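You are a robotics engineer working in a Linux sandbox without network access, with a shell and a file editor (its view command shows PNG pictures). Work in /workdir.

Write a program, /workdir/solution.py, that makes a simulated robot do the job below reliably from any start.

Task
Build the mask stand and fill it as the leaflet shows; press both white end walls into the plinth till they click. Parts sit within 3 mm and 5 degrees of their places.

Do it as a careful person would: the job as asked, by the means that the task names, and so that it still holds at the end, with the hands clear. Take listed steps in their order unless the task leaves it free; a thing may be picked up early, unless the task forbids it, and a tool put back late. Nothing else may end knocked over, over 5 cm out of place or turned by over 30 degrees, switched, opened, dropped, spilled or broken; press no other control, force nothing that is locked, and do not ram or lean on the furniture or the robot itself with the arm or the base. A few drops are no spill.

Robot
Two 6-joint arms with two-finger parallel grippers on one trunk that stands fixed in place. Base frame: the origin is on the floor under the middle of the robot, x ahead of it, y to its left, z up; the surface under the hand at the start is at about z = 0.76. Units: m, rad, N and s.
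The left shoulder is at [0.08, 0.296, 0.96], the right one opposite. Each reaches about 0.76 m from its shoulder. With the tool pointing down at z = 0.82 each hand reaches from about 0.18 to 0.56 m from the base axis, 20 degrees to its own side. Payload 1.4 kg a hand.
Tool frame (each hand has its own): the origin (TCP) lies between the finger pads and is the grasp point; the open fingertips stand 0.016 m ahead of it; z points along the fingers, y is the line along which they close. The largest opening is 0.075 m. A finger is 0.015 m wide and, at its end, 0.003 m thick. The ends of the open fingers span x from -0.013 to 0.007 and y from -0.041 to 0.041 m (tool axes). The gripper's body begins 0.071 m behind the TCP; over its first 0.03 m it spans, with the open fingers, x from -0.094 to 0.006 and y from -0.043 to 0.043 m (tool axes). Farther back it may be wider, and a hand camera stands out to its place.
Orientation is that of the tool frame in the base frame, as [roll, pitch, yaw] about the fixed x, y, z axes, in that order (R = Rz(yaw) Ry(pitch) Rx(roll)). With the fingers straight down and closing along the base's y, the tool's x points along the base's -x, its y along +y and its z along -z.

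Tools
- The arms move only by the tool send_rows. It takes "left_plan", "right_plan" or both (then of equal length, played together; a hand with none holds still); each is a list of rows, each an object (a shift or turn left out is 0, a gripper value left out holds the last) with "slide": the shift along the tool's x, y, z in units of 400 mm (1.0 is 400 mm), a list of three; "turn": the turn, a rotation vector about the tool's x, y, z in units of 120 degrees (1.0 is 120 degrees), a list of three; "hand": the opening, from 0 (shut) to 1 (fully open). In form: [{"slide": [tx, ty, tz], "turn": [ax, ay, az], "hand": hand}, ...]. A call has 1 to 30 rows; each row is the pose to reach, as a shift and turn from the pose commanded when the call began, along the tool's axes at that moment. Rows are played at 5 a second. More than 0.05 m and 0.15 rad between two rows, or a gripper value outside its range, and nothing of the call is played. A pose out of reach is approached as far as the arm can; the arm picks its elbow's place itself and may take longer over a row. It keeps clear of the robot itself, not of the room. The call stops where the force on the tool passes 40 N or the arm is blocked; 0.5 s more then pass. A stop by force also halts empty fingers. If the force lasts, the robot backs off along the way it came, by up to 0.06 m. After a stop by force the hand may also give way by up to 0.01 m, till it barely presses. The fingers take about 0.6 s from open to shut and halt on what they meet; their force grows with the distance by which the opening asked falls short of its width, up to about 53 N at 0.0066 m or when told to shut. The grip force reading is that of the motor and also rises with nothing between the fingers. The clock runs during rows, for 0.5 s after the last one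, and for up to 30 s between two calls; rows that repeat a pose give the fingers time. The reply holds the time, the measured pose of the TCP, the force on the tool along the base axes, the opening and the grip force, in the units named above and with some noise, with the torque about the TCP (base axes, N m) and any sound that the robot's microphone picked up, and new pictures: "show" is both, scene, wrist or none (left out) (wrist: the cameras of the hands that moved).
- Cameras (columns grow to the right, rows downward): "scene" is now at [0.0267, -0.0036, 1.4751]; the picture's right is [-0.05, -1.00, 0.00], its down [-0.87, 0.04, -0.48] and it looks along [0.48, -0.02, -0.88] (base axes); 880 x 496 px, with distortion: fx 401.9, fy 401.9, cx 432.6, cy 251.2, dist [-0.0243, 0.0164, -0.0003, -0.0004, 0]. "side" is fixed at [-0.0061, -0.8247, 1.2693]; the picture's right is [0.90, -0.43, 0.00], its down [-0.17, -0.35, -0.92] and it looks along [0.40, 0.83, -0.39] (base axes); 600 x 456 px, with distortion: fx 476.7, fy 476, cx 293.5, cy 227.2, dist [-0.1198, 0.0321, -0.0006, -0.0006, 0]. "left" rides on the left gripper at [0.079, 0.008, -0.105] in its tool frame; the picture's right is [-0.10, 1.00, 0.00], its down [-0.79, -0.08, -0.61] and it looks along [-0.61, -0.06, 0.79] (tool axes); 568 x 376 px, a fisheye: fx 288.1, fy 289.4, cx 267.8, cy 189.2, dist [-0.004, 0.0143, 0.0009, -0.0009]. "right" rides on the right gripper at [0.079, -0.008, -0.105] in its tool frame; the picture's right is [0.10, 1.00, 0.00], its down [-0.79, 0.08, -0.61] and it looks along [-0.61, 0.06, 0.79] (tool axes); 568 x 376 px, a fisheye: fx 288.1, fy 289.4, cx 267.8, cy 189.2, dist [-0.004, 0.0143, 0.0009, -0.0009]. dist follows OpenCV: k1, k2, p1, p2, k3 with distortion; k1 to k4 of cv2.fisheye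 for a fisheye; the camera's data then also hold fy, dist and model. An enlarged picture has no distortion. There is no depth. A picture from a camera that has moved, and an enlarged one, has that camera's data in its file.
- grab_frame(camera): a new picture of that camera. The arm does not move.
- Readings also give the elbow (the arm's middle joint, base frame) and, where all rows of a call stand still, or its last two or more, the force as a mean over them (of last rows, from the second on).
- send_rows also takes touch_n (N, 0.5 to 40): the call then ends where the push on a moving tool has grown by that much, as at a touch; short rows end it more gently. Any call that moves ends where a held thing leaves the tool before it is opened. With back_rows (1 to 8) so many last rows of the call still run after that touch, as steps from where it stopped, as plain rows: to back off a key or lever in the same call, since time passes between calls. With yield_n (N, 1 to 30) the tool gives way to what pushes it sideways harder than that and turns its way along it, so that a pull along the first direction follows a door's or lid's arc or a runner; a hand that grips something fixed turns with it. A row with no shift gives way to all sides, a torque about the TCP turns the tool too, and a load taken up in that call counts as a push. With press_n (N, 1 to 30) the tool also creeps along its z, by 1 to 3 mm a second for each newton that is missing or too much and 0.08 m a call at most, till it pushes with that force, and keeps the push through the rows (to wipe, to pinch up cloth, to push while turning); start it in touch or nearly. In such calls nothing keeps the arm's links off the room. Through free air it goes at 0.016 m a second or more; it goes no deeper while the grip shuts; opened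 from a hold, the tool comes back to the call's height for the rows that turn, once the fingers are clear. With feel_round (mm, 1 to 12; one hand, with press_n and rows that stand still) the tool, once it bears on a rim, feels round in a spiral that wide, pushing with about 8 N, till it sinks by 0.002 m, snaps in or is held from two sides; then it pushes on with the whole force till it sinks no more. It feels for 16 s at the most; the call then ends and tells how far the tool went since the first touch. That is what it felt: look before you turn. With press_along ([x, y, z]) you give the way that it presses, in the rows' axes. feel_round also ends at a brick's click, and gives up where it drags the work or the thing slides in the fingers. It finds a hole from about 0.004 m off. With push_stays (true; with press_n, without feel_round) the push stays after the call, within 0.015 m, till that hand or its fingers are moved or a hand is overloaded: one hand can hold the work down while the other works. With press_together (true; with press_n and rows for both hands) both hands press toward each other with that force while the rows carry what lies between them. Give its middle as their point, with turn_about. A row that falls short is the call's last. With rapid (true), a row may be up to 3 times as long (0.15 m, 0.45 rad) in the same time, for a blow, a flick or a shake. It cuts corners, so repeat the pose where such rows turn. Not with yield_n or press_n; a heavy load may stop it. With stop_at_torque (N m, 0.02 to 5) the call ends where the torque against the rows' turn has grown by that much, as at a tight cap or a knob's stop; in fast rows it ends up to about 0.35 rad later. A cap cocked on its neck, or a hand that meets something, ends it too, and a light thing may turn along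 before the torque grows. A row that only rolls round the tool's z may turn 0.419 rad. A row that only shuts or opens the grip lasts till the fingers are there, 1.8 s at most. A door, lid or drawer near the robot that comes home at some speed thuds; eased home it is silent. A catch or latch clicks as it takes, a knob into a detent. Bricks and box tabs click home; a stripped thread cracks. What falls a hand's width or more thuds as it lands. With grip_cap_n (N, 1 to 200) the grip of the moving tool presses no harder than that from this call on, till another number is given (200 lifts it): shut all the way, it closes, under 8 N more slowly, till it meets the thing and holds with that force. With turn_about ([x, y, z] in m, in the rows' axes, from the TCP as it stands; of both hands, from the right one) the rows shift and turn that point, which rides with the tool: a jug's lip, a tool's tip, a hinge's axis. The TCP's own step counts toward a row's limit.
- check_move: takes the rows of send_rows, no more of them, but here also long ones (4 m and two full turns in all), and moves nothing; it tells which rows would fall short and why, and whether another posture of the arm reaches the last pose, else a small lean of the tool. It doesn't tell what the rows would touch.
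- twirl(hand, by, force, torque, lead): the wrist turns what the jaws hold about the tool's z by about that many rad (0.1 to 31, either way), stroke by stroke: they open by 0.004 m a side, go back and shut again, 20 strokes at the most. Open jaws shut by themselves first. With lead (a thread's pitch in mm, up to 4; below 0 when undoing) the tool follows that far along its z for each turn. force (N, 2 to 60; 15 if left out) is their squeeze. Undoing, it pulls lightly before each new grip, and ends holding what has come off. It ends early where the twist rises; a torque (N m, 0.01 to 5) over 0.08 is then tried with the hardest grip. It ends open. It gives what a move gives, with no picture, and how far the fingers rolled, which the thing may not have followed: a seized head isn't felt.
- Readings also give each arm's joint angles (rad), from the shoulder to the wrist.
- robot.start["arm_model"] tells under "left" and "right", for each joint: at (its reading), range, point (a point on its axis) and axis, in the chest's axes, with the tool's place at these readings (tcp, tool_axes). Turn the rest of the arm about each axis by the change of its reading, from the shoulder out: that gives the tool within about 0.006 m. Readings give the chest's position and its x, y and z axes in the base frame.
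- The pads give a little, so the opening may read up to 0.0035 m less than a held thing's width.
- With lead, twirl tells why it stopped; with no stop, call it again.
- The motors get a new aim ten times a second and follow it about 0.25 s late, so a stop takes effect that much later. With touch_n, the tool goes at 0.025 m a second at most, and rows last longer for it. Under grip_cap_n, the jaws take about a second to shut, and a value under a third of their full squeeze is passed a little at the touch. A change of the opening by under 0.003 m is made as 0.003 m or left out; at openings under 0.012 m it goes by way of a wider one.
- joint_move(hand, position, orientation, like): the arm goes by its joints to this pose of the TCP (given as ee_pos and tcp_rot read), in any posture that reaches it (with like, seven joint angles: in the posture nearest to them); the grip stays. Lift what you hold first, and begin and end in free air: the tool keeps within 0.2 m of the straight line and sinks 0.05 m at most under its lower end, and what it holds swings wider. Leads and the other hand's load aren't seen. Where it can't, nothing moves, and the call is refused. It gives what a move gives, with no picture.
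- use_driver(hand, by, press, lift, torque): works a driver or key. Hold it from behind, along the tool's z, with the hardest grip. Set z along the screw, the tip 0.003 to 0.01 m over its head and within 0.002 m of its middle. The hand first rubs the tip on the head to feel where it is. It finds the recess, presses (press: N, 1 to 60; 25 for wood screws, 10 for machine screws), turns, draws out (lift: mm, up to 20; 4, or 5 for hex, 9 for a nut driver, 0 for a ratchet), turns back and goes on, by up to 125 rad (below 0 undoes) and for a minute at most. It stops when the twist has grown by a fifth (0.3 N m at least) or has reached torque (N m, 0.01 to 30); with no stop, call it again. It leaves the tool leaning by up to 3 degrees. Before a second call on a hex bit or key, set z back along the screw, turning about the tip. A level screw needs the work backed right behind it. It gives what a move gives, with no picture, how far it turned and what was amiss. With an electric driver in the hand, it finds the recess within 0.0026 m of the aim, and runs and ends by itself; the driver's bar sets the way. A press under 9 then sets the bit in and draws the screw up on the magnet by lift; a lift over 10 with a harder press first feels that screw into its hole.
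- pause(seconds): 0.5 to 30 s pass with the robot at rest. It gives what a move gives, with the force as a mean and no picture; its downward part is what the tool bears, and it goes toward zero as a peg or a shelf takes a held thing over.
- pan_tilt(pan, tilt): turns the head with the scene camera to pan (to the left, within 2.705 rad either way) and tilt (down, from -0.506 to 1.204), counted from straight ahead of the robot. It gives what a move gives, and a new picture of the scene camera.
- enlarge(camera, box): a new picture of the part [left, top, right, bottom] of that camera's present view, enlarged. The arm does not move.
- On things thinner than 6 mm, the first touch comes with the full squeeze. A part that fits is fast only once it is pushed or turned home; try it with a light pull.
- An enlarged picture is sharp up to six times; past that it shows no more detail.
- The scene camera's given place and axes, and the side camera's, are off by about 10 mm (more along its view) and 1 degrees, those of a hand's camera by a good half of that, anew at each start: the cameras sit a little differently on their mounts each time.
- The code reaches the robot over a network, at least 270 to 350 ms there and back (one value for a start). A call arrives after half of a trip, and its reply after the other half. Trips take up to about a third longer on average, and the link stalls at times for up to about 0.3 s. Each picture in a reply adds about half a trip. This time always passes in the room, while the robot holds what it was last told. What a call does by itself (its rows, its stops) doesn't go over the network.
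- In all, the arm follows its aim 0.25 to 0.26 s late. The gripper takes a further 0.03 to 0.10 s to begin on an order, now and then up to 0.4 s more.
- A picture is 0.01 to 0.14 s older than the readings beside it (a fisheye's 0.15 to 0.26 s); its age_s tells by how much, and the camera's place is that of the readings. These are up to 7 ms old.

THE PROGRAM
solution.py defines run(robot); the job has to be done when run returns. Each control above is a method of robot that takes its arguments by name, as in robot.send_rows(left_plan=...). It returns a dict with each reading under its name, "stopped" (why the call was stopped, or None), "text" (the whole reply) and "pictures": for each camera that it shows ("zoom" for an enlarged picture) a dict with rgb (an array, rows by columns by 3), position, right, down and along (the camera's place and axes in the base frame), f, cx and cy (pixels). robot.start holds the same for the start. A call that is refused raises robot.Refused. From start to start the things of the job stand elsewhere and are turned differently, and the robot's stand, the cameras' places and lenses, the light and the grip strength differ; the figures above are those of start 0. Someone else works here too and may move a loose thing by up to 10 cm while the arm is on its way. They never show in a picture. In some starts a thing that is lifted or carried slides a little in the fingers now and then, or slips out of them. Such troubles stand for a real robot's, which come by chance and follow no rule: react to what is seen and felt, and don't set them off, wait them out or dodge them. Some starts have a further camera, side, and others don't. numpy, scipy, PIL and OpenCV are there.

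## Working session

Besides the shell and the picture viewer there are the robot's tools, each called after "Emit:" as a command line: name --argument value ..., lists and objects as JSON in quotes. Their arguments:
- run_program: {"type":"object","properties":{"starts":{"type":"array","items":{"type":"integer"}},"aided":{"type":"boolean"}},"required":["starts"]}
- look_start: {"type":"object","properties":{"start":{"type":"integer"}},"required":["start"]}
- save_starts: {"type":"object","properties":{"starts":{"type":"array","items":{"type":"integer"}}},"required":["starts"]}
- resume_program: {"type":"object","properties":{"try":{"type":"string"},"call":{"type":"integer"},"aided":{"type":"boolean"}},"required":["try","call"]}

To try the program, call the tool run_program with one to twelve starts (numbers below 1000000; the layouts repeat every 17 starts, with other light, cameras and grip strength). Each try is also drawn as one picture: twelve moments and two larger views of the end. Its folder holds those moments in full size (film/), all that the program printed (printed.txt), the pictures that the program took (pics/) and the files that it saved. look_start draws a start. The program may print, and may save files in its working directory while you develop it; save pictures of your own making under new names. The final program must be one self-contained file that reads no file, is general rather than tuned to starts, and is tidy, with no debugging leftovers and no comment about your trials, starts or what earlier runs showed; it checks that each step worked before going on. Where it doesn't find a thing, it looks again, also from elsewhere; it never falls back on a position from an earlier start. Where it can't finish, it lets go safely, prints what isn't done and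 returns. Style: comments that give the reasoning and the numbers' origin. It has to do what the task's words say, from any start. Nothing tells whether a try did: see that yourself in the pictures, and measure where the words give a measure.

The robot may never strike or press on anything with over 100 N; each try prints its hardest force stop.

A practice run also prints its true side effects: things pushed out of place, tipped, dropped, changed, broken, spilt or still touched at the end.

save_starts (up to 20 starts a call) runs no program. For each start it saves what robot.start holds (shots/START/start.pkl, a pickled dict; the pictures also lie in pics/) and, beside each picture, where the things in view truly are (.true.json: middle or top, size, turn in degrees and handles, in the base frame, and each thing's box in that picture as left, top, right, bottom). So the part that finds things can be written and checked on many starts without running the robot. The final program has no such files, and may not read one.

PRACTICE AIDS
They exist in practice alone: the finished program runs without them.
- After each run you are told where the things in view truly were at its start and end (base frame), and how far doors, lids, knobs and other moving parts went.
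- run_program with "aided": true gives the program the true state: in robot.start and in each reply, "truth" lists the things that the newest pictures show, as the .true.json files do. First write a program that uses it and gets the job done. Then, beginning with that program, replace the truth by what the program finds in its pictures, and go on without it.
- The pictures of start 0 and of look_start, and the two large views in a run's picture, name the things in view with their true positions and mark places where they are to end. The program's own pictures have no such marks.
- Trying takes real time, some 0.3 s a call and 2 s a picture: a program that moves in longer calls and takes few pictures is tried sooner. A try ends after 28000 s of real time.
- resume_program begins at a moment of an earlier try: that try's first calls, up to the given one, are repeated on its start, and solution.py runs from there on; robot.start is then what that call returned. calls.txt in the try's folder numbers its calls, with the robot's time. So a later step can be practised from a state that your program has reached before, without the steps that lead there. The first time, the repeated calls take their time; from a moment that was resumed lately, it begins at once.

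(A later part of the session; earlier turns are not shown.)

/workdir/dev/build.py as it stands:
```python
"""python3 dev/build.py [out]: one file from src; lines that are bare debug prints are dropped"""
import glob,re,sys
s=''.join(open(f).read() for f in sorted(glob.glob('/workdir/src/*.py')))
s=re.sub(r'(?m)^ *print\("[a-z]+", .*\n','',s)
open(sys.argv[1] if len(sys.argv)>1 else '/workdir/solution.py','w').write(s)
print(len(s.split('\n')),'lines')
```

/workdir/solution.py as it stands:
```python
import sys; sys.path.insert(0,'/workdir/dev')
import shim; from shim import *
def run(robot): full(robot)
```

```bash
cd /workdir; python3 dev/build.py /tmp/single.py; sed -n 1,520p /tmp/single.py
```

```text
2881 lines
import re
from collections import Counter, namedtuple
from contextlib import suppress
from functools import cached_property
from itertools import pairwise, product

import cv2
import numpy as np
from scipy.sparse.csgraph import shortest_path
from scipy.spatial.transform import Rotation

# ------------------------------------------------------------------ poses
# A pose is a 4 x 4 matrix. Lengths are in metres; MM and DEG make small
# figures readable.

MM = 0.001
DEG = np.pi / 180
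X, Y, Z = np.eye(3)


def turn(vector):
    """The rotation matrix of a rotation vector."""
    return cv2.Rodrigues(np.array(vector, float))[0]


def turn_vector(R):
    return Rotation.from_matrix(R[:3, :3]).as_rotvec()


def pose(R=np.eye(3), p=(0, 0, 0)):
    T = np.eye(4)
    T[:3, :3], T[:3, 3] = R[:3, :3], p
    return T


def at(x=0.0, y=0.0, z=0.0):
    return pose(p=(x, y, z))


def spin(axis, angle):
    return pose(turn(np.asarray(axis) * angle))


def turned_about(point, axis, angle):
    return at(*point) @ spin(axis, angle) @ at(*-point)


def inverse(T):
    return pose(T[:3, :3].T, -T[:3, :3].T @ T[:3, 3])


def apply(T, points):
    return np.asarray(points) @ T[:3, :3].T + T[:3, 3]


def unit(v):
    return v / (np.linalg.norm(v, axis=-1, keepdims=True) + 1e-12)


def shifted(T, by):
    return pose(T, T[:3, 3] + by)


def nudged(T, step):
    """Poses shifted by step[:3] and turned about their origins by step[3:]."""
    T = np.array(T)
    T[..., :3, :3] = turn(step[3:]) @ T[..., :3, :3]
    T[..., :3, 3] += step[:3]
    return T


def gap(A, B):
    """The step that nudges A into B."""
    return np.r_[B[:3, 3] - A[:3, 3], turn_vector(B[:3, :3] @ A[:3, :3].T)]


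def apart(A, B):
    """Distance and angle between two poses."""
    step = gap(A, B)
    return np.linalg.norm(step[:3]), np.linalg.norm(step[3:])


def line(A, B, shift, angle):
    """Poses from A (left out) to B, at most this shift and angle apart."""
    far, turned = apart(A, B)
    count = max(1, int(np.ceil(max(far / shift, turned / angle) - 1e-9)))
    step = gap(A, B)
    return [nudged(A, step * k / count) for k in range(1, count + 1)]


def heading(v):
    return np.arctan2(v[1], v[0])


def wrapped(angle):
    return (angle + np.pi) % (2 * np.pi) - np.pi


def angle_about(axis, a, b):
    """The signed angle from a to b (rows of vectors) about an axis."""
    return np.arctan2(np.sum(np.cross(a, b) * axis, -1), np.sum(a * b, -1))


def rotated(v, axis, angle):
    """Rodrigues' formula for rows of vectors, axes and angles."""
    c, s = np.cos(angle)[..., None], np.sin(angle)[..., None]
    along = np.sum(axis * v, -1, keepdims=True) * axis
    return along + (v - along) * c + np.cross(axis, v) * s


# Fingers straight down, closing along y, the hand's camera toward the robot.
DOWN = pose(np.diag([-1.0, 1.0, -1.0]))
HALF_TURN = spin(Z, np.pi)


# ------------------------------------------------------------- kinematics

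class Chain:
    """The joints of one arm, as robot.start["arm_model"] gives them.

    A swivel carries three parallel hinges (shoulder, elbow, wrist), then come
    a sideways hinge and the roll, whose axes cross. So the joint angles of a
    tool pose follow in closed form, for many poses at once.
    """

    USED = [0, 1, 3, 4, 5, 6]  # the model's third joint is a locked dummy

    def __init__(self, model, chest):
        self.rest = np.array(model["at"])[self.USED]
        self.limits = np.array(model["range"])[self.USED]
        self.points = apply(chest, np.array(model["point"])[self.USED])
        self.axes = unit(np.array(model["axis"])[self.USED] @ chest[:3, :3].T)
        axes = Rotation.from_matrix(np.array(model["tool_axes"]).T)
        self.tool = chest @ pose(axes.as_matrix(), model["tcp"])
        self.shoulder = self.points[1]
        roll, axis = self.points[5], self.axes[5]
        self.cross = roll + axis * ((self.points[4] - roll) @ axis)
        self.cross_in_tool = apply(inverse(self.tool), self.cross)

    def forward(self, q):
        """The tool's pose for each row of joint angles."""
        T = self.tool
        turns = (np.reshape(q, (-1, 6)) - self.rest).T
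        for point, axis, angle in zip(self.points[::-1], self.axes[::-1],
                                      turns[::-1]):
            step = np.tile(np.eye(4), (len(angle), 1, 1))
            step[:, :3, :3] = Rotation.from_rotvec(np.outer(angle, axis)).as_matrix()
            step[:, :3, 3] = point - step[:, :3, :3] @ point
            T = step @ T
        return T

    def jacobian(self, q):
        """How the tool is nudged by a turn of each joint."""
        here, *there = self.forward(q + 1e-4 * np.eye(7, 6, -1))
        return np.array([gap(here, T) for T in there]).T / 1e-4

    def solve(self, poses):
        """Joint angles, and the places of elbow, wrist and axis crossing."""
        T = np.asarray(poses).reshape(-1, 4, 4)
        swivel, hinge = self.axes[0], self.axes[1]
        base, shoulder, elbow, wrist = self.points[:4]
        level = np.array([1.0, 1.0, 0.0])
        cross = T[:, :3, 3] + T[:, :3, :3] @ self.cross_in_tool
        q0 = angle_about(swivel, (self.cross - base) * level,
                         (cross - base) * level)
        # Everything else is worked out with the swivel turned back.
        ahead = rotated(T[:, :3, 2], swivel, -q0)
        side = rotated(T[:, :3, 0], swivel, -q0)
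        aim = base + rotated(cross - base, swivel, -q0)
        pitch = angle_about(hinge, np.cross(hinge, self.tool[:3, 2]),
                            np.cross(hinge, ahead))
        aim = aim - rotated(self.cross - wrist, hinge, pitch) - shoulder
        upper, fore = elbow - shoulder, wrist - elbow
        a, b = np.linalg.norm(upper), np.linalg.norm(fore)
        cosine = (np.sum(aim ** 2, 1) - a * a - b * b) / (2 * a * b)
        bend = angle_about(hinge, upper, fore)
        q2 = np.sign(bend) * np.arccos(np.clip(cosine, -1, 1)) - bend
        q1 = angle_about(hinge, upper + rotated(fore, hinge, q2), aim)
        q3 = wrapped(pitch - q1 - q2)
        sideways = rotated(self.axes[4], hinge, pitch)
        q4 = angle_about(sideways, rotated(self.tool[:3, 2], hinge, pitch),
                         ahead)
        rolled = rotated(rotated(self.tool[:3, 0], hinge, pitch), sideways, q4)
        q5 = angle_about(ahead * np.sign(self.axes[5] @ self.tool[:3, 2]),
                         rolled, side)
        signs = np.r_[1, np.sign(self.axes[1:4] @ hinge), 1, 1]
        q = self.rest + np.stack([q0, q1, q2, q3, q4, q5], 1) * signs
        q[:, 5] = wrapped(q[:, 5])
        links = [shoulder + rotated(upper, hinge, q1), shoulder + aim]
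        links = [base + rotated(p - base, swivel, q0) for p in links]
        return q, np.stack(links + [cross], 1)

    def spare(self, q):
        """The least distance (rad) to a joint's limit; below 0 out of reach.
        Once the elbow is straighter than 0.55 rad, the hand gets no farther out
        although the readings do; so that counts as a limit too."""
        slack = np.minimum(q - self.limits[:, 0], self.limits[:, 1] - q)
        return np.minimum(slack.min(1), q[:, 2] - 0.55)


# ----------------------------------------------------------------- shapes

def crossed_boxes(boxes, points, eye):
    """The slab test: at which share of the way from each point to the eye
    does the line last leave a box? 0 where it crosses none."""
    with np.errstate(divide="ignore", invalid="ignore"):
        t = (boxes[:, :, None] - points[:, None]) / (eye - points)[:, None]
    enter, leave = t.min(1).max(2), t.max(1).min(2)
    return np.where((enter < leave) & (enter < 1), leave, 0).max(0, initial=0)


class Shape:
    """A solid made of boxes less box-shaped cuts, with points on its edges.

    Boxes are (x0, x1, y0, y1, z0, z1) in millimetres. Edges are rounded with
    the radius given, which moves their place in a picture a little. Prints
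    are straight borders of colour: two ends and the normal of their face.
    """

    SPACING = 1.5 * MM

    def __init__(self, solids, cuts=(), radius=0.5, prints=()):
        self.radius = radius * MM
        every = np.array(list(solids) + list(cuts), float).reshape(-1, 3, 2)
        grid = [np.unique(every[:, a]) for a in range(3)]
        full = np.zeros([len(g) - 1 for g in grid], bool)
        for k, box in enumerate(every):
            cells = [slice(*np.searchsorted(g, b)) for g, b in zip(grid, box)]
            full[tuple(cells)] = k < len(solids)
        grid = [g * MM for g in grid]
        self.low = np.array([g[0] for g in grid])
        self.high = np.array([g[-1] for g in grid])
        self.size = self.high - self.low
        self.middle = (self.high + self.low) / 2
        self.bounds = np.array([self.low, self.high])
        self.boxes = self._merge(full, grid)
        self.hull = self.boxes if len(solids) > 1 else self.bounds  # cuts filled in
        rows = self._sample_edges(full, grid)
        for first, last, normal in np.array(prints, float):
            count = int(np.linalg.norm(last - first) * MM / self.SPACING)
            rows += [np.r_[p * MM, unit(last - first), normal, normal, False]
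                     for p in np.linspace(first, last, count)]
        self.points, self.along, self.face_a, self.face_b, convex = np.split(
            np.array(rows), [3, 6, 9, 12], 1)
        self.convex = convex[:, 0] > 0
        # An evenly spread number for each point, to thin the points out by.
        self.rank = (np.arange(len(rows)) * 0.618034) % 1

    @staticmethod
    def _merge(full, grid):
        """Cover the filled cells with few boxes, for ray tests."""
        boxes, todo = [], full.copy()
        while todo.any():
            low = np.argwhere(todo)[0]
            high = low + 1
            for a in np.argsort(full.shape):
                while high[a] < full.shape[a]:
                    more = high + np.eye(3, dtype=int)[a]
                    if not full[tuple(map(slice, low, more))].all():
                        break
                    high = more
            todo[tuple(map(slice, low, high))] = False
            boxes.append([[g[i] for g, i in zip(grid, end)]
                          for end in (low, high)])
        return np.array(boxes)

    def _sample_edges(self, full, grid):
        """An edge runs where one or three of four cells round it are full."""
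        rows = []
        for a in range(3):
            b, c = (a + 1) % 3, (a + 2) % 3
            cells = np.pad(full.transpose(a, b, c), 1).astype(int)
            for j, k in np.ndindex(len(grid[b]), len(grid[c])):
                round_it = cells[:, j:j + 2, k:k + 2].reshape(-1, 4)
                kind = round_it @ [1, 2, 4, 8]
                ends = np.flatnonzero(np.diff(kind))
                for i, stop in zip(ends, ends[1:]):
                    four = round_it[i + 1]
                    if four.sum() not in (1, 3):
                        continue
                    convex = four.sum() == 1
                    odd = np.argmax(four == convex)
                    sign = -1 if convex else 1
                    sides = (sign * (2 * (odd // 2) - 1) * np.eye(3)[b],
                             sign * (2 * (odd % 2) - 1) * np.eye(3)[c])
                    first = grid[a][i] + self.radius + 0.5 * MM
                    last = grid[a][stop] - self.radius - 0.5 * MM
                    count = max(1, int((last - first) / self.SPACING))
                    for t in (np.arange(count) + 0.5) / count:
                        p = np.zeros(3)
                        p[[a, b, c]] = (first + t * (last - first),
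                                        grid[b][j], grid[c][k])
                        rows.append(np.r_[p, np.eye(3)[a], *sides, convex])
        return rows

    def outline(self, eye):
        """Where the rounded edges appear from an eye in the shape's frame,
        which of them face it, and which of those bound the silhouette."""
        ray = unit(eye - self.points)
        a = np.sum(ray * self.face_a, 1)
        b = np.sum(ray * self.face_b, 1)
        out = unit(self.face_a + self.face_b)
        # A face seen almost edge-on is too thin to show both of its edges.
        rim = self.convex & (np.minimum(a, b) < 0.02)
        facing = np.where(self.convex, np.maximum(a, b) > 0.02,
                          np.minimum(a, b) > 0.1)
        if self.radius >= 2 * MM:  # so round an edge is sharp only in outline
            facing &= rim | ~self.convex
        across = unit(np.cross(ray, self.along))
        across *= np.sign(np.sum(across * out, 1))[:, None]
        bulge = np.where(rim[:, None], across, out) - self.face_a - self.face_b
        points = self.points + self.radius * self.convex[:, None] * bulge
        return points, out, facing, rim

    def hides(self, points, eye):
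        """Whether the solid lies between an eye and each of the points."""
        return crossed_boxes(self.boxes, points[None], eye[None, None]) > 0

    def distance(self, points):
        """Distance of points from the solid; below 0 inside one of its boxes."""
        d = np.maximum(self.boxes[:, 0, None] - points,
                       points - self.boxes[:, 1, None])
        outside = np.linalg.norm(np.maximum(d, 0), axis=2)
        return (outside + np.minimum(d.max(2), 0)).min(0)


class Wire(Shape):
    """Lines (in millimetres) that show from wherever the camera is."""

    def __init__(self, lines):
        rows = [np.r_[p, unit(b - a)] for points in np.array(lines) * MM
                for a, b in zip(points, points[1:])
                for p in np.linspace(a, b, 12)[1:-1]]
        self.points, self.along = np.split(np.array(rows), 2, 1)
        self.rank = np.zeros(len(rows))

    def outline(self, eye):
        every = np.ones(len(self.points), bool)
        return self.points, 0 * self.points, every, every


def block(thick, long, z0, z1, x=0.0, y=0.0):
    return (x - thick / 2, x + thick / 2, y - long / 2, y + long / 2, z0, z1)


def bundle_shape(long, high):
    """A bundle has a 32 mm paper band round its middle, and white hems that
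    take up 7.5 % of its faces along the top and the foot."""
    prints = []
    for side in (-1, 1):
        prints.append([(-13, 16 * side, high), (13, 16 * side, high), Z])
        for x in (-16, 16):
            prints.append([(x, 16 * side, 4), (x, 16 * side, high - 4), X * x / 16])
            prints += [[(x, 18 * side, z), (x, (long / 2 - 4) * side, z), X * x / 16]
                       for z in (0.075 * high, 0.925 * high)]
    return Shape([block(32, long, 0, high)], radius=2, prints=prints)


# The parts, measured by fitting these models to close-ups. Each stands on its
# origin, with its thickness along x and its length along y.
SLOT_Y, SLOT_FLOOR, PLINTH_TOP = 98, 8, 22
GROOVE_X = 47
PLINTH = Shape([block(128, 232, 0, PLINTH_TOP)],
               [block(113, 15, SLOT_FLOOR, PLINTH_TOP, y=y)
                for y in (-SLOT_Y, SLOT_Y)])
WALL = Shape([block(14, 112, 0, 130)],
             [block(4, 5.2, 14, 130, x, y)
              for x in (-5, 5) for y in (-GROOVE_X, 0, GROOVE_X)]
             + [block(14, 13.2, 120, 130)])
RAIL = Shape([block(12, 236, 0, 44)],
             [block(12, 15.2, 0, 10, y=y) for y in (-SLOT_Y, SLOT_Y)])
PANELS = {colour: Shape([block(4, 189, 0, high)])
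          for colour, high in (("blue", 70), ("orange", 58), ("green", 46))}
BUNDLES = {"blue": bundle_shape(175, 92), "yellow": bundle_shape(150, 85)}
# The parts board has its origin in the middle of its top. Its wooden blocks
# are the panels' rack and the holders for the walls and the rail.
BOARD_THICK = 10.5
BOARD = Shape([block(310, 680, -BOARD_THICK, 0)])
BLOCKS = Shape(
    [(x0, x1, y - 8, y + 8, 0, 16) for y in (175, 300)
     for x0, x1 in ((-134, -117.5), (-112.5, -62.5), (-57.5, -7.5), (-2.5, 14))]
    + [(-75, -45, y0, y1, 0, 16) for y0, y1 in ((-182.5, -166.5), (-267.5, -197.5))]
    + [block(14, 16, 0, 16, x, y) for x in (88.5, 115.5) for y in (-160, -260)],
    radius=1)
TABLE_Z, TABLE_EDGE = 0.76, 0.15
BOARD_Z = TABLE_Z + BOARD_THICK * MM
# The outline of the fully open fingers, as the hand's own camera shows it.
FINGERS = Wire([[(x, side * (37.5 + y), z) for x, y, z in points]
                for side in (-1, 1) for points in (
                    ((7, 2.8, 15.2), (7, 7.5, -12), (6, 20.4, -42.4)),
                    ((6.1, 0.2, 16.2), (-4.1, 0, 15.8), (-13.5, 0.3, 6.6)))])
# The leaflet leans back on an easel; its origin is at its foot.
LEAFLET = Shape([(0, 3, -210, 210, 0, 297)])
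LEAFLET_LEAN = 24.4 * DEG


# ----------------------------------------------------- fitting to pictures

class Body:
    """A thing or a camera with a pose T in the room. It may ride on another."""

    landmark = True  # whether a camera may take its bearings from it

    def __init__(self, name, shape=None, T=None):
        self.name, self.shape = name, shape
        self.carrier, self.local = None, T

    @property
    def T(self):
        if self.carrier is None or self.local is None:
            return self.local
        return None if self.carrier.T is None else self.carrier.T @ self.local

    @T.setter
    def T(self, T):
        alone = self.carrier is None or T is None
        self.local = T if alone else inverse(self.carrier.T) @ T

    def ride_on(self, carrier):
        T, self.carrier = self.T, carrier
        self.T = T

    def mover(self, free):
        """The free body that this one moves with, if any."""
        return self if self in free else self.carrier if self.carrier in free else None


def set_poses(bodies, poses):
    """Carriers first, so that their riders end up where they are told."""
    for body, T in sorted(zip(bodies, poses), key=lambda pair: bool(pair[0].carrier)):
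        body.T = T


def camera_pose(picture):
    axes = np.stack([picture[k] for k in ("right", "down", "along")], 1)
    return pose(Rotation.from_matrix(axes).as_matrix(), picture["position"])


def framing(lens, T, points, margin):
    """The box that holds some points, and so many pixels round them, in the
    picture of a camera at a pose. It is at least a sixth of the picture."""
    size = shape = np.array(lens["rgb"].shape[1::-1])
    local = apply(inverse(T), points)
    radius = np.arctan2(np.linalg.norm(local[:, :2], axis=1), local[:, 2])
    if lens.get("model") == "fisheye":
        shape = size.min()  # its enlargements are square
    else:
        radius = np.tan(radius) * (1 + lens["dist"][0] * np.tan(radius) ** 2)
    pixels = lens["f"] * radius[:, None] * unit(local[:, :2]) + [lens["cx"], lens["cy"]]
    span = np.ptp(pixels, axis=0) + 2 * margin
    half = shape * np.clip(max(span / shape), 1 / 6, 1) / 2
    middle = np.clip((pixels.max(0) + pixels.min(0)) / 2, half, size - half)
    return np.r_[middle - half, middle + half].round().astype(int).tolist()


class View:
    """An enlarged (so undistorted) picture and the camera that took it."""

    def __init__(self, picture, camera):
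        self.camera = camera
        self.f = picture["f"]
        # cx and cy count from the picture's corner, arrays from pixel centres.
        self.centre = np.array([picture["cx"], picture["cy"]]) - 0.5
        self.rgb = np.asarray(picture["rgb"], np.float32)
        self.size = np.array(self.rgb.shape[1::-1])
        smooth = cv2.GaussianBlur(self.rgb, (0, 0), 1.0)
        self.slopes = [cv2.Sobel(smooth, -1, *d, scale=1 / 8)
                       for d in ((1, 0), (0, 1))]
        # Most of a picture is plain, so the median slope is its grain.
        self.grain = np.median(np.linalg.norm(self.slopes[0], axis=2)) + 0.1
        self.blockers = None  # Boxes of the robot's parts that are in the way

    def project(self, points):
        local = apply(inverse(self.camera.T), points)
        depth = np.maximum(local[..., 2:], 1e-3)
        return self.f * local[..., :2] / depth + self.centre, local[..., 2]

    def holds(self, pixels, border=3):
        return ((pixels > border) & (pixels < self.size - 1 - border)).all(-1)

    def hidden(self, points, solids):
        eye = self.camera.T[:3, 3]
        hidden = np.zeros(len(points), bool)
        if self.blockers:
            hidden = self.blockers.crossed(points, eye) > 0
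        for shape, T in solids:
            back = inverse(T)
            hidden[~hidden] = shape.hides(apply(back, points[~hidden]),
                                          apply(back, eye))
        return hidden


def read_pixels(image, pixels):
    grid = np.asarray(pixels, np.float32)
    flat = grid.reshape(-1, 2)
    spare = -len(flat) % 256  # remap takes maps under 32768 rows only
    flat = np.pad(flat, ((0, spare), (0, 0))).reshape(-1, 256, 2)
    got = cv2.remap(image, flat, None, cv2.INTER_LINEAR,
                    borderMode=cv2.BORDER_REPLICATE)
    got = got.reshape(flat.shape[0] * 256, -1)[:grid.size // 2]
    return got.reshape(grid.shape[:-1] + image.shape[2:])


class Marks:
    """The points of one body's edges that one view should show."""

    PITCH = 6  # pixels between the points used

    def __init__(self, view, body, solids):
        self.view, self.body = view, body
        shape, T = body.shape, body.T
        eye = apply(inverse(T), view.camera.T[:3, 3])
        local, out, facing, rim = shape.outline(eye)
        points = apply(T, local)
        pixels, depth = view.project(points)
        run = view.project(apply(T, local + shape.along * shape.SPACING))[0]
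        run -= pixels
        keep = (facing & (depth > 0.03) & view.holds(pixels)
                & (shape.rank < np.linalg.norm(run, axis=1) / self.PITCH))
        lifted = apply(T, shape.points[keep] + out[keep] * 0.2 * MM)
```

```bash
cd /workdir; sed -n 520,1000p /tmp/single.py
```

```text
        lifted = apply(T, shape.points[keep] + out[keep] * 0.2 * MM)
        keep[keep] = ~view.hidden(lifted, solids)
        self.index, self.rim = np.flatnonzero(keep), rim[keep]
        self.points, self.pixels = points[keep], pixels[keep]
        self.normals = unit(run[keep])[:, ::-1] * [1, -1]
        # Pixels that each point moves across its edge for a metre's shift.
        off = (self.pixels - view.centre) / view.f
        slope = np.c_[self.normals, -np.sum(self.normals * off, 1)]
        self.gain = slope @ view.camera.T[:3, :3].T * view.f / depth[keep, None]

    def __len__(self):
        return len(self.points)

    def jacobian(self, free):
        J = np.zeros((len(self), 6 * len(free)))
        for body, sign in ((self.body.mover(free), 1), (self.view.camera, -1)):
            if body in free:
                k = 6 * free.index(body)
                arm = self.points - body.T[:3, 3]
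                J[:, k:k + 6] += sign * np.c_[self.gain, np.cross(arm, self.gain)]
        return J

    def edges(self, reach, most=8):
        """Offsets and strengths (0 to 1) of the picture's edges that run
        past each point, within so many pixels."""
        steps = np.arange(-reach - 1, reach + 2)
        n = self.normals[:, None]
        across = np.zeros((len(self), len(steps), 3), np.float32)
        along = across.copy()
        for side in (-2, 0, 2):
            where = (self.pixels[:, None] + n * steps[:, None]
                     + side * n[..., ::-1] * [1, -1])
            gx, gy = (read_pixels(s, where) for s in self.view.slopes)
            across += (gx * n[..., :1] + gy * n[..., 1:]) / 3
            along += (gx * n[..., 1:] - gy * n[..., :1]) / 3
        size = np.linalg.norm(across, axis=2)
        before, here, after = size[:, :-2], size[:, 1:-1], size[:, 2:]
        clear = (here - 2 * np.linalg.norm(along, axis=2)[:, 1:-1]
                 - 1.2 * self.view.grain)
        clear = np.maximum(clear, 0) * (here >= before) * (here > after)
        strength = clear / (clear + 2.0)
        curve = np.minimum(before - 2 * here + after, -1e-6)
        offset = steps[1:-1] + np.clip((before - after) / (2 * curve), -1, 1)
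        best = np.argsort(-strength, 1)[:, :most]
        pad = ((0, 0), (0, most - best.shape[1]))
        return (np.pad(np.take_along_axis(offset, best, 1), pad),
                np.pad(np.take_along_axis(strength, best, 1), pad))


class Prior:
    """A body is expected at a pose, in the room or relative to an anchor,
    give or take so many millimetres and degrees. These are counted along and
    about its own axes, or those of a frame that rides with it."""

    def __init__(self, body, T, mm, deg, anchor=None, about=at()):
        self.body, self.T, self.anchor, self.about = body, T, anchor, about
        self.spread = np.r_[np.ones(3) * mm * MM, np.ones(3) * deg * DEG]

    def rows(self, free):
        wanted = (self.T if self.anchor is None else self.anchor.T @ self.T) @ self.about
        scale = np.kron(np.eye(2), wanted[:3, :3].T) / self.spread[:, None]
        J = np.zeros((6, 6 * len(free)))
        for body, sign in ((self.body, 1), (self.anchor, -1)):
            if body in free:
                k = 6 * free.index(body)
                lever = np.eye(6)
                lever[:3, 3:] = np.cross(wanted[:3, 3] - body.T[:3, 3], np.eye(3))
                J[:, k:k + 6] += sign * scale @ lever
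        return J, scale @ gap(wanted, self.body.T @ self.about)


EDGE_NOISE = 1.0  # pixels; neighbouring points err alike, so it is generous
STRAY = 0.25      # an edge this weak and right on the spot counts for half


def match(offsets, strengths, moved, blur):
    """For each point, where its edge lies and how sure that is."""
    near = strengths * np.exp(-0.5 * ((offsets - moved[..., None]) / blur) ** 2)
    total = near.sum(-1) + 1e-9
    return (near * offsets).sum(-1) / total, total / (total + STRAY)


def fit_once(marks, free, priors, reach, tries, rng):
    """One linearised fit. Edges are matched softly, first widely and then
    narrowly, from several guesses at once; the best match is taken."""
    J = np.vstack([m.jacobian(free) for m in marks])
    P, miss = (np.concatenate(a) for a in zip(*(p.rows(free) for p in priors)))
    held, pull = P.T @ P, -P.T @ miss
    loose = np.linalg.inv(held)
    if reach is None:
        wander = np.sqrt(np.sum(J @ loose * J, 1))
        reach = int(np.clip(2.5 * np.percentile(wander, 80), 4, 60))
    offsets, strengths = (np.vstack(a) for a in
                          zip(*(m.edges(reach) for m in marks)))
    steps = rng.multivariate_normal(loose @ pull, loose, tries,
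                                    method="cholesky")
    steps[0] = 0
    first = reach / (3 if tries == 1 else 5)
    for blur in np.geomspace(max(first, 1.2), 0.8, 10):
        aim, sure = match(offsets, strengths, steps @ J.T, blur)
        weight = sure / max(EDGE_NOISE, blur) ** 2
        H = (J.T * weight[:, None]) @ J + held
        steps = np.linalg.solve(H, ((weight * aim) @ J + pull)[..., None])[..., 0]
    sure = match(offsets, strengths, steps @ J.T, 1.0)[1]
    cost = np.sum((steps @ P.T + miss) ** 2, 1)
    best = np.argmax(sure.sum(1) - 1.5 * cost)
    set_poses(free, [nudged(body.T, step)
                     for body, step in zip(free, steps[best].reshape(-1, 6))])
    return np.split(sure[best], np.cumsum([len(m) for m in marks])[:-1]), H[best]


class Fit:
    """Moves the free bodies till the edges of the seen ones match the views.
    All of the solids can hide edges."""

    def __init__(self, views, seen, solids, free, priors, tries=24):
        rng = np.random.default_rng(0)
        self.views, self.marks, self.sure, self.free, self.H = views, [], [], free, None
        rounds = [(None, tries), (6, 1), (3, 1)] if tries else [(4, 1), (3, 1)]
        for reach, count in rounds:
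            placed = [(b.shape, b.T) for b in solids]
            marks = [Marks(v, b, placed) for v in views for b in seen
                     if b.mover(free) or v.camera in free and b.landmark]
            self.marks = [m for m in marks if len(m)]
            if not self.marks:
                self.sure = []
                return
            self.sure, self.H = fit_once(self.marks, free, priors, reach,
                                         count, rng)

    def support(self, body=None, view=None, ends=False):
        """How many points should show, and which share found their edge. If
        asked, only those count whose edges run across the body's length."""
        sure = [s[m.body.shape.along[m.index, 1] == 0] if ends else s
                for m, s in zip(self.marks, self.sure)
                if body in (None, m.body) and view in (None, m.view)]
        found = np.concatenate(sure + [[]]) > 0.4
        return len(found), found.sum() / max(len(found), 1)

    def shows(self, body, least=0.5):
        count, share = self.support(body)
        return count >= 25 and share >= least

    def pins(self, body, least=0.5):
        """A part that has been slid along itself still shows with most of its
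        outline, so here its ends are judged as well."""
        count, share = self.support(body, ends=True)
        return self.shows(body, least) and (count < 15 or share > 0.4)

    def agreement(self):
        """The mean of the views' shares. One with few points is undecided."""
        each = [self.support(view=view) for view in self.views]
        return np.mean([(n * share + 20) / (n + 40) for n, share in each])


# -------------------------------------------------------------- clearance

def corners_of(boxes):
    return np.array(boxes, float).reshape(-1, 3, 2).transpose(0, 2, 1) * MM


# The hand in its tool frame (mm), taken from pictures of it: the carriage and
# the motor, and the camera with its strut.
HAND_BODY = corners_of([(-94, 6, -45, 45, -92, -71), (-76, -12, -32, 32, -195, -92)])
HAND_CAMERA = corners_of([(-12, 75, -11, 11, -129, -116), (68, 104, -22, 22, -132, -97)])
# The table; and the robot's mast, trunk, crossbeam and arm bases, as far as
# its own guard keeps the hands away from them.
FIXTURES = corners_of([(TABLE_EDGE / MM, 1500, -1500, 1500, 700, TABLE_Z / MM),
                       (-60, 90, -70, 70, 0, 1600), (-60, 120, -130, 130, 0, 1000),
                       (-60, 100, -300, 300, 0, 900),
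                       (0, 125, 265, 335, 0, 1000), (0, 125, -335, -265, 0, 1000)])


def finger_boxes(opening):
    """The two wedge-shaped fingers, in steps."""
    half = opening / 2 / MM
    steps = ((8, 16, -9, 3.5), (0, 8, -14, 5), (-12, 0, -20, 7), (-26, -12, -28, 13),
             (-41, -26, -42, 20), (-56, -41, -65, 25), (-71, -56, -90, 28))
    return corners_of([(x0, 7, *sorted((s * half, s * (half + thick))), z0, z1)
                       for s in (-1, 1) for z0, z1, x0, thick in steps])


def hand_boxes(opening):
    return np.vstack([finger_boxes(opening), HAND_BODY, HAND_CAMERA])


class Boxes:
    """Oriented boxes: for each of several moments, the same set of them."""

    def __init__(self, middles, axes, halves):
        self.middles, self.axes = middles, axes
        self.halves = np.broadcast_to(halves, middles.shape)

    @classmethod
    def riding(cls, poses, corners):
        """Boxes (low and high corner) that ride with each of the poses."""
        T = np.asarray(poses).reshape(-1, 4, 4)
        corners = np.asarray(corners).reshape(-1, 2, 3)
        middles = corners.mean(1) @ T[:, :3, :3].transpose(0, 2, 1)
        axes = np.repeat(T[:, None, :3, :3], len(corners), 1)
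        return cls(middles + T[:, None, :3, 3], axes,
                   (corners[:, 1] - corners[:, 0]) / 2)

    @classmethod
    def join(cls, sets):
        return cls(*(np.concatenate([getattr(s, name) for s in sets], 1)
                     for name in ("middles", "axes", "halves")))

    def clearance(self, fixed, enough=0.04):
        """For each moment, the least gap to a fixed set of boxes, by the
        separating-axis test. Gaps over `enough` aren't told apart."""
        least = np.full(len(self.middles), enough)
        between = fixed.middles[0] - self.middles[:, :, None]
        local = np.einsum("nabi,bij->nabj", between, fixed.axes[0])
        rough = (np.linalg.norm(np.maximum(abs(local) - fixed.halves[0], 0), axis=3)
                 - np.linalg.norm(self.halves, axis=2)[..., None])
        n, a, b = np.nonzero(rough < enough)
        A = self.axes[n, a].transpose(0, 2, 1)
        B = fixed.axes[0, b].transpose(0, 2, 1)
        crossed = np.cross(A[:, :, None], B[:, None]).reshape(-1, 9, 3)
        ways = unit(np.concatenate([A, B, crossed], 1))
        gaps = abs(ways @ between[n, a, b, :, None])
        for axes, halves in ((A, self.halves[n, a]), (B, fixed.halves[0, b])):
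            gaps -= abs(ways @ axes.transpose(0, 2, 1)) @ halves[..., None]
        gaps[np.linalg.norm(ways, axis=2) < 0.5] = -1
        np.minimum.at(least, n, gaps.max((1, 2), initial=-1))
        return least

    def crossed(self, points, eye):
        """As crossed_boxes, for the boxes of the first moment."""
        local = np.einsum("bpi,bij->bpj", np.vstack([eye, points])
                          - self.middles[0, :, None], self.axes[0])
        ends = np.stack([-self.halves[0], self.halves[0]], 1)
        return crossed_boxes(ends, local[:, 1:], local[:, :1])


# --------------------------------------------------------------- searching

# Colours are log(red / green), log(blue / green) and log(green) of a lit face,
# less those of the grey board; that takes out the camera's cast and exposure.
# Each thing has one for its broad faces and one for the rest.
WHITE = [(0.01, -0.02, 0.6)] * 2
TINTS = {"board": [(0, 0, 0)] * 2, "plinth": [(0.19, -0.38, 0.35)] * 2,
         "blue panel": [(-0.05, 0.42, -0.45)] * 2,
         "orange panel": [(0.49, -0.41, 0)] * 2,
         "green panel": [(-0.42, -0.22, 0.1)] * 2,
         "blue bundle": [(-0.16, 0.06, 0.5), (-0.03, -0.02, 0.5)],
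         "yellow bundle": [(0.08, -0.48, 0.5), (0.03, -0.16, 0.55)]}


class Search:
    """Finds one thing anywhere in a view. Random resting poses are scored by
    the edges and colours that they explain and the known things don't, and
    the best are varied till they are close enough for a Fit."""

    BINS = 8  # directions of edges

    def __init__(self, view, thing, known, board):
        self.view, self.thing, self.shape = view, thing, thing.shape
        self.board = board.T
        self.eye = view.camera.T[:3, 3]
        self.pixel = (TABLE_Z - self.eye[2]) / self.rays([view.size / 2])[0, 2] / view.f
        # The scene camera's error shows the more, the larger the thing is.
        self.blurs = (np.repeat([7, 5, 3.5, 2.2, 1.4], 2) * MM
                      * max(1, self.shape.size.max() / 0.3))
        self.weigh_colours([t for t in known if t is not board])
        self.weigh_edges(known)
        self.sample_shape()

    def rays(self, pixels):
        flat = (pixels - self.view.centre) / self.view.f
        return np.c_[flat, np.ones(len(flat))] @ self.view.camera.T[:3, :3].T

    def depth_of(self, sets):
        """How far the nearest of some boxes is at each pixel."""
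        width, height = self.view.size // 4
        pixels = np.indices((width, height)).T.reshape(-1, 2) * 4 + 1.5
        boxes, ends = Boxes.join(sets), self.eye + 2 * self.rays(pixels)
        share = np.concatenate([boxes.crossed(some, self.eye)
                                for some in np.array_split(ends, 30)])
        depth = np.where(share > 0, 2 * (1 - share), np.inf).reshape(height, width)
        return cv2.resize(depth, self.view.size, interpolation=cv2.INTER_NEAREST)

    def hue_fit(self, tint, slack=0.08, burnt=False):
        """Shade and glare wash a hue out, but hardly change it otherwise.
        Channels that are burnt out may be as bright as the tint calls for."""
        strength, way = np.linalg.norm(tint[:2]), unit(np.add(tint[:2], 1e-6))
        off = np.insert(self.colours[..., :2] - tint[:2], 1, 0, axis=2)
        off = np.where(burnt, off.max(2, keepdims=True), off)
        miss = (off[..., ::2] - off[..., 1:2]) @ np.c_[way, way[::-1] * [1, -1]]
        miss /= slack + strength * np.array([0.25, 0.08])
        return np.exp(-0.5 * np.sum(miss ** 2, 2) ** 2)

    def weigh_colours(self, solids):
        rgb = cv2.GaussianBlur(self.view.rgb, (0, 0), 1.2)
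        log = np.log(rgb + 4)
        self.colours = (log - log[..., 1:2] * [1, 0, 1])[..., [0, 2, 1]]
        self.depth = self.depth_of([self.view.blockers] + [
            Boxes.riding(t.T, t.shape.hull) for t in solids])
        self.taken = np.isfinite(self.depth)
        grey = (self.hue_fit((0, 0), 0.15) > 0.5) & ~self.taken
        if self.board is None:
            self.colours[..., 2] = 0
        else:
            on_board = self.depth_of([Boxes.riding(self.board, BOARD.hull)])
            grey &= np.isfinite(on_board)
            self.depth = np.minimum(self.depth, on_board)
        if grey.any():
            self.colours -= np.median(self.colours[grey], 0)
        if self.board is not None:
            self.taken |= (self.hue_fit((0, 0)) > 0.5) & (abs(self.colours[..., 2]) < 0.3)
        self.tints = np.array(TINTS.get(self.thing.name, WHITE))
        burnt = rgb > 240
        if self.thing.name in TINTS:  # what is all burnt out passes only for white
            burnt &= rgb.min(2, keepdims=True) < 230
        self.hues = np.array([self.hue_fit(tint, burnt=burnt) for tint in self.tints])

    def weigh_edges(self, known):
        """For each blur and direction, the log odds that a pixel lies on a
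        thing's edge: one is found there 8 times in 10, against the rate at
        which such edges lie about in that part of the picture."""
        gx, gy = self.view.slopes
        level = 8 * (1.2 + self.view.grain)
        found = cv2.Canny(np.int16(8 * gx), np.int16(8 * gy), level, 2 * level,
                          L2gradient=True)
        explained = np.zeros_like(found)
        for thing in known:
            marks = Marks(self.view, thing, [(t.shape, t.T) for t in known])
            for pixel, run in zip(marks.pixels, marks.normals[:, ::-1] * [5, -5]):
                cv2.line(explained, np.int32(pixel - run), np.int32(pixel + run), 1, 4)
        found[explained > 0] = 0
        doubled = np.arctan2(2 * np.sum(gx * gy, 2), np.sum(gx * gx - gy * gy, 2))
        self.edge_odds = {blur: np.zeros((self.BINS, *found.shape), np.float16)
                          for blur in self.blurs}
        for k in range(self.BINS):
            along = abs(wrapped(doubled - 2 * np.pi * k / self.BINS)) < 5 / self.BINS
            far = self.pixel * cv2.distanceTransform(
                np.uint8(~along | (found == 0)), cv2.DIST_L2, 3)
            for blur, maps in self.edge_odds.items():
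                hit = np.exp(-0.5 * np.minimum(far / blur, 9) ** 2)
                usual = np.clip(cv2.blur(hit, (61, 61)), 0.15, 0.8)
                maps[k] = (hit * np.log(0.8 / usual)
                           + (1 - hit) * (1 - explained) * np.log(0.3 / (1.1 - usual)))

    def sample_shape(self):
        """About 110 points on the edges and 80 on the faces."""
        shape = self.shape
        self.stride = max(len(shape.rank) * shape.SPACING / 110, 8 * MM)
        self.edge = np.flatnonzero(shape.convex
                                   & (shape.rank < shape.SPACING / self.stride))
        areas = np.prod(shape.size) / shape.size
        axes = np.repeat([0, 1, 2], np.ceil(80 * areas / areas.sum()).astype(int))
        steps = np.arange(len(axes))
        self.normals = np.eye(3)[axes] * (-1) ** steps[:, None]
        even = np.outer(steps // 2, [0.8192, 0.671, 0.5497]) % 1 - 0.5
        self.spots = shape.size * np.where(self.normals, self.normals / 2, 0.9 * even)
        self.patch = min(2 * areas.sum() / len(axes), 500 * MM ** 2)
        self.kinds = np.minimum(axes, 1)

    def poses(self, guesses):
        """Turns and middles for guesses of x, y, yaw, pitch and roll (about
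        the thing's length). Each is let down till it rests."""
        R = Rotation.from_euler("ZXY", guesses[:, 2:]).as_matrix()
        middles = np.c_[guesses[:, :2], np.zeros(len(R))]
        points = self.edge_points(R, middles)
        floor = TABLE_Z
        if self.board is not None:
            local = apply(inverse(self.board), points)
            over = (abs(local[..., :2]) < BOARD.high[:2] - MM).all(2)
            floor = floor + over * BOARD_THICK * MM
        middles[:, 2] = (floor - points[..., 2]).max(1)
        return R, middles

    def edge_points(self, R, middles):
        local = self.shape.points[self.edge] - self.shape.middle
        return local @ R.transpose(0, 2, 1) + middles[:, None]

    def read(self, points):
        """The pixels of points, exact and whole, and whether they show."""
        pixels, depth = self.view.project(points)
        seen = self.view.holds(pixels)
        col, row = np.moveaxis(np.int32(pixels * seen[..., None] + 0.5), -1, 0)
        return pixels, row, col, seen & (depth < self.depth[row, col] + 4 * MM)

    def score(self, R, middles, blur):
        """The log odds of each pose, where 10 mm of edge or 200 square
        millimetres of face count as one look; and the share of its faces that
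        has the right colour."""
        shape, edge, turned = self.shape, self.edge, R.transpose(0, 2, 1)
        toward = unit(((self.eye - middles)[:, None] @ R)[:, 0])
        points = self.edge_points(R, middles)
        pixels, row, col, seen = self.read(points)
        run = self.view.project(points + MM * shape.along[edge] @ turned)[0] - pixels
        way = np.arctan2(run[..., 0], -run[..., 1]) * self.BINS / np.pi
        odds = self.edge_odds[blur][np.int32(way.round()) % self.BINS, row, col]
        a, b = toward @ shape.face_a[edge].T, toward @ shape.face_b[edge].T
        seen &= np.maximum(a, b) > 0.05
        # An edge between two visible faces of one colour often fails to show.
        odds = np.where(np.minimum(a, b) > 0.05, np.maximum(odds, -0.3), odds)
        length = np.sqrt(1.001 - (toward @ shape.along[edge].T) ** 2) * self.stride
        total = np.sum(odds * seen * length, 1) / (10 * MM)
        total[points[..., 0].min(1) < TABLE_EDGE] = -np.inf
        if self.board is not None:
            # What has its middle beside the board hardly stays clear of the table.
            beside = (abs(apply(inverse(self.board), middles)) > BOARD.high)[:, :2].any(1)
            total -= 15 * (beside & (points[..., 2].min(1) > TABLE_Z + 3 * MM))
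        # Wood grain can pass for a part that lies or leans, and few of them do.
        total -= 15 * (R[:, 2, 2] < 0.98)
        _, row, col, seen = self.read(self.spots @ turned + middles[:, None])
        # A face that is turned from the ceiling's light is darker.
        dark = self.tints[self.kinds, 2] - self.colours[row, col, 2]
        fit = self.hues[self.kinds, row, col] * (dark > -0.45) * (
            dark < 1.05 - 0.7 * R[:, 2] @ self.normals.T)
        area = np.maximum(toward @ self.normals.T, 0) * self.patch * seen
        odds = fit * ~self.taken[row, col] - 0.7 * (1 - fit)
        return (total + np.sum(odds * area, 1) / (200 * MM ** 2),
                np.sum(fit * area, 1) / (area.sum(1) + 1e-9))

    def scores(self, guesses, blur):
        return np.concatenate([self.score(*self.poses(some), blur)[0] for some
                               in np.array_split(guesses, len(guesses) // 1000 + 1)])

    def first_guesses(self, roll, near, rng, count=100000):
        """Put middles where the picture has the thing's colour; if `near`
        is given, no farther than so much from that thing's outline. Half of
        the guesses for a lying thing have it propped up, by up to 35 degrees."""
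        size = self.shape.size
        width = int(np.median(size) / self.pixel / 2) + 1
        chance = cv2.blur(self.hues[0] * ~self.taken, (width, width)).ravel().clip(1e-4)
        picks = rng.choice(len(chance), count, p=chance / chance.sum())
        rays = self.rays(np.stack(np.divmod(picks, self.view.size[0])[::-1], 1))
        roll -= (roll > 1) * rng.uniform(-35, 35, count).clip(0) * DEG
        drop = BOARD_Z + (size[2] * np.cos(roll) + size[0] * np.sin(roll)) / 2 - self.eye[2]
        middles = self.eye + rays * (drop / np.minimum(rays[:, 2], -0.01))[:, None]
        keep = (middles[:, 0] > TABLE_EDGE) & (np.linalg.norm(middles[:, :2], axis=1) < 1)
        if near:
            thing, far = near
            beyond = abs(apply(inverse(thing.T), middles)) - thing.shape.high
            keep &= beyond[:, :2].max(1) < far
        yaw = rng.uniform(-np.pi, np.pi, count)
        return np.c_[middles[:, :2], yaw, 0 * yaw, roll][keep][:14000]

    def candidates(self, roll, tumbles, near, rng):
        """The few best poses for a thing that rests at this roll or, if it
        tumbles, somewhat askew."""
        guesses = self.first_guesses(roll, near, rng)
        if not len(guesses):
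            return []
        scores = self.scores(guesses, self.blurs[0])
        for blur, keep in zip(self.blurs, np.geomspace(200, 20, 10).astype(int)):
            kept = guesses[np.argsort(-scores)[:keep]]
            spread = blur * np.array([1.3, 1.3, 2 / self.shape.size[1],
                                      8 * tumbles, 25 * tumbles])
            varied = kept[:, None] + rng.normal(0, spread, (len(kept), 20, 5))
            # Some are set level again, and one has its top and foot swapped.
            varied[:, 1:13, 3], varied[:, 1:8, 4] = 0, roll
            varied[:, 0] = kept
            if roll > 1:
                varied[:, -1] = kept * [1, 1, 1, -1, -1] + [0, 0, np.pi, 0, np.pi]
            tried = self.scores(varied.reshape(-1, 5), blur).reshape(len(kept), -1)
            tried -= 4 * (varied[..., 3:] != (0, roll)).any(2)  # few things rest askew
            guesses, scores = varied[np.arange(len(kept)), tried.argmax(1)], tried.max(1)
        best = []
        for R, middle in zip(*self.poses(guesses[np.argsort(-scores)])):
            T = pose(R, middle) @ at(*-self.shape.middle)
            T = T @ HALF_TURN if T[0, 0] < 0 and T[2, 2] > 0.95 else T
            if not any(alike(T, other) for other in best):
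                best.append(T)
        return best[:4]

    def judge(self, T):
        T = T[None] @ at(*self.shape.middle)
        return [value[0] for value in self.score(T[:, :3, :3], T[:, :3, 3], self.blurs[-1])]


def alike(A, B):
    """Whether two poses are nearly the same, one maybe turned end for end."""
    return any((np.array(apart(A, C)) < (20 * MM, 15 * DEG)).all()
               for C in (B, B @ HALF_TURN))
```

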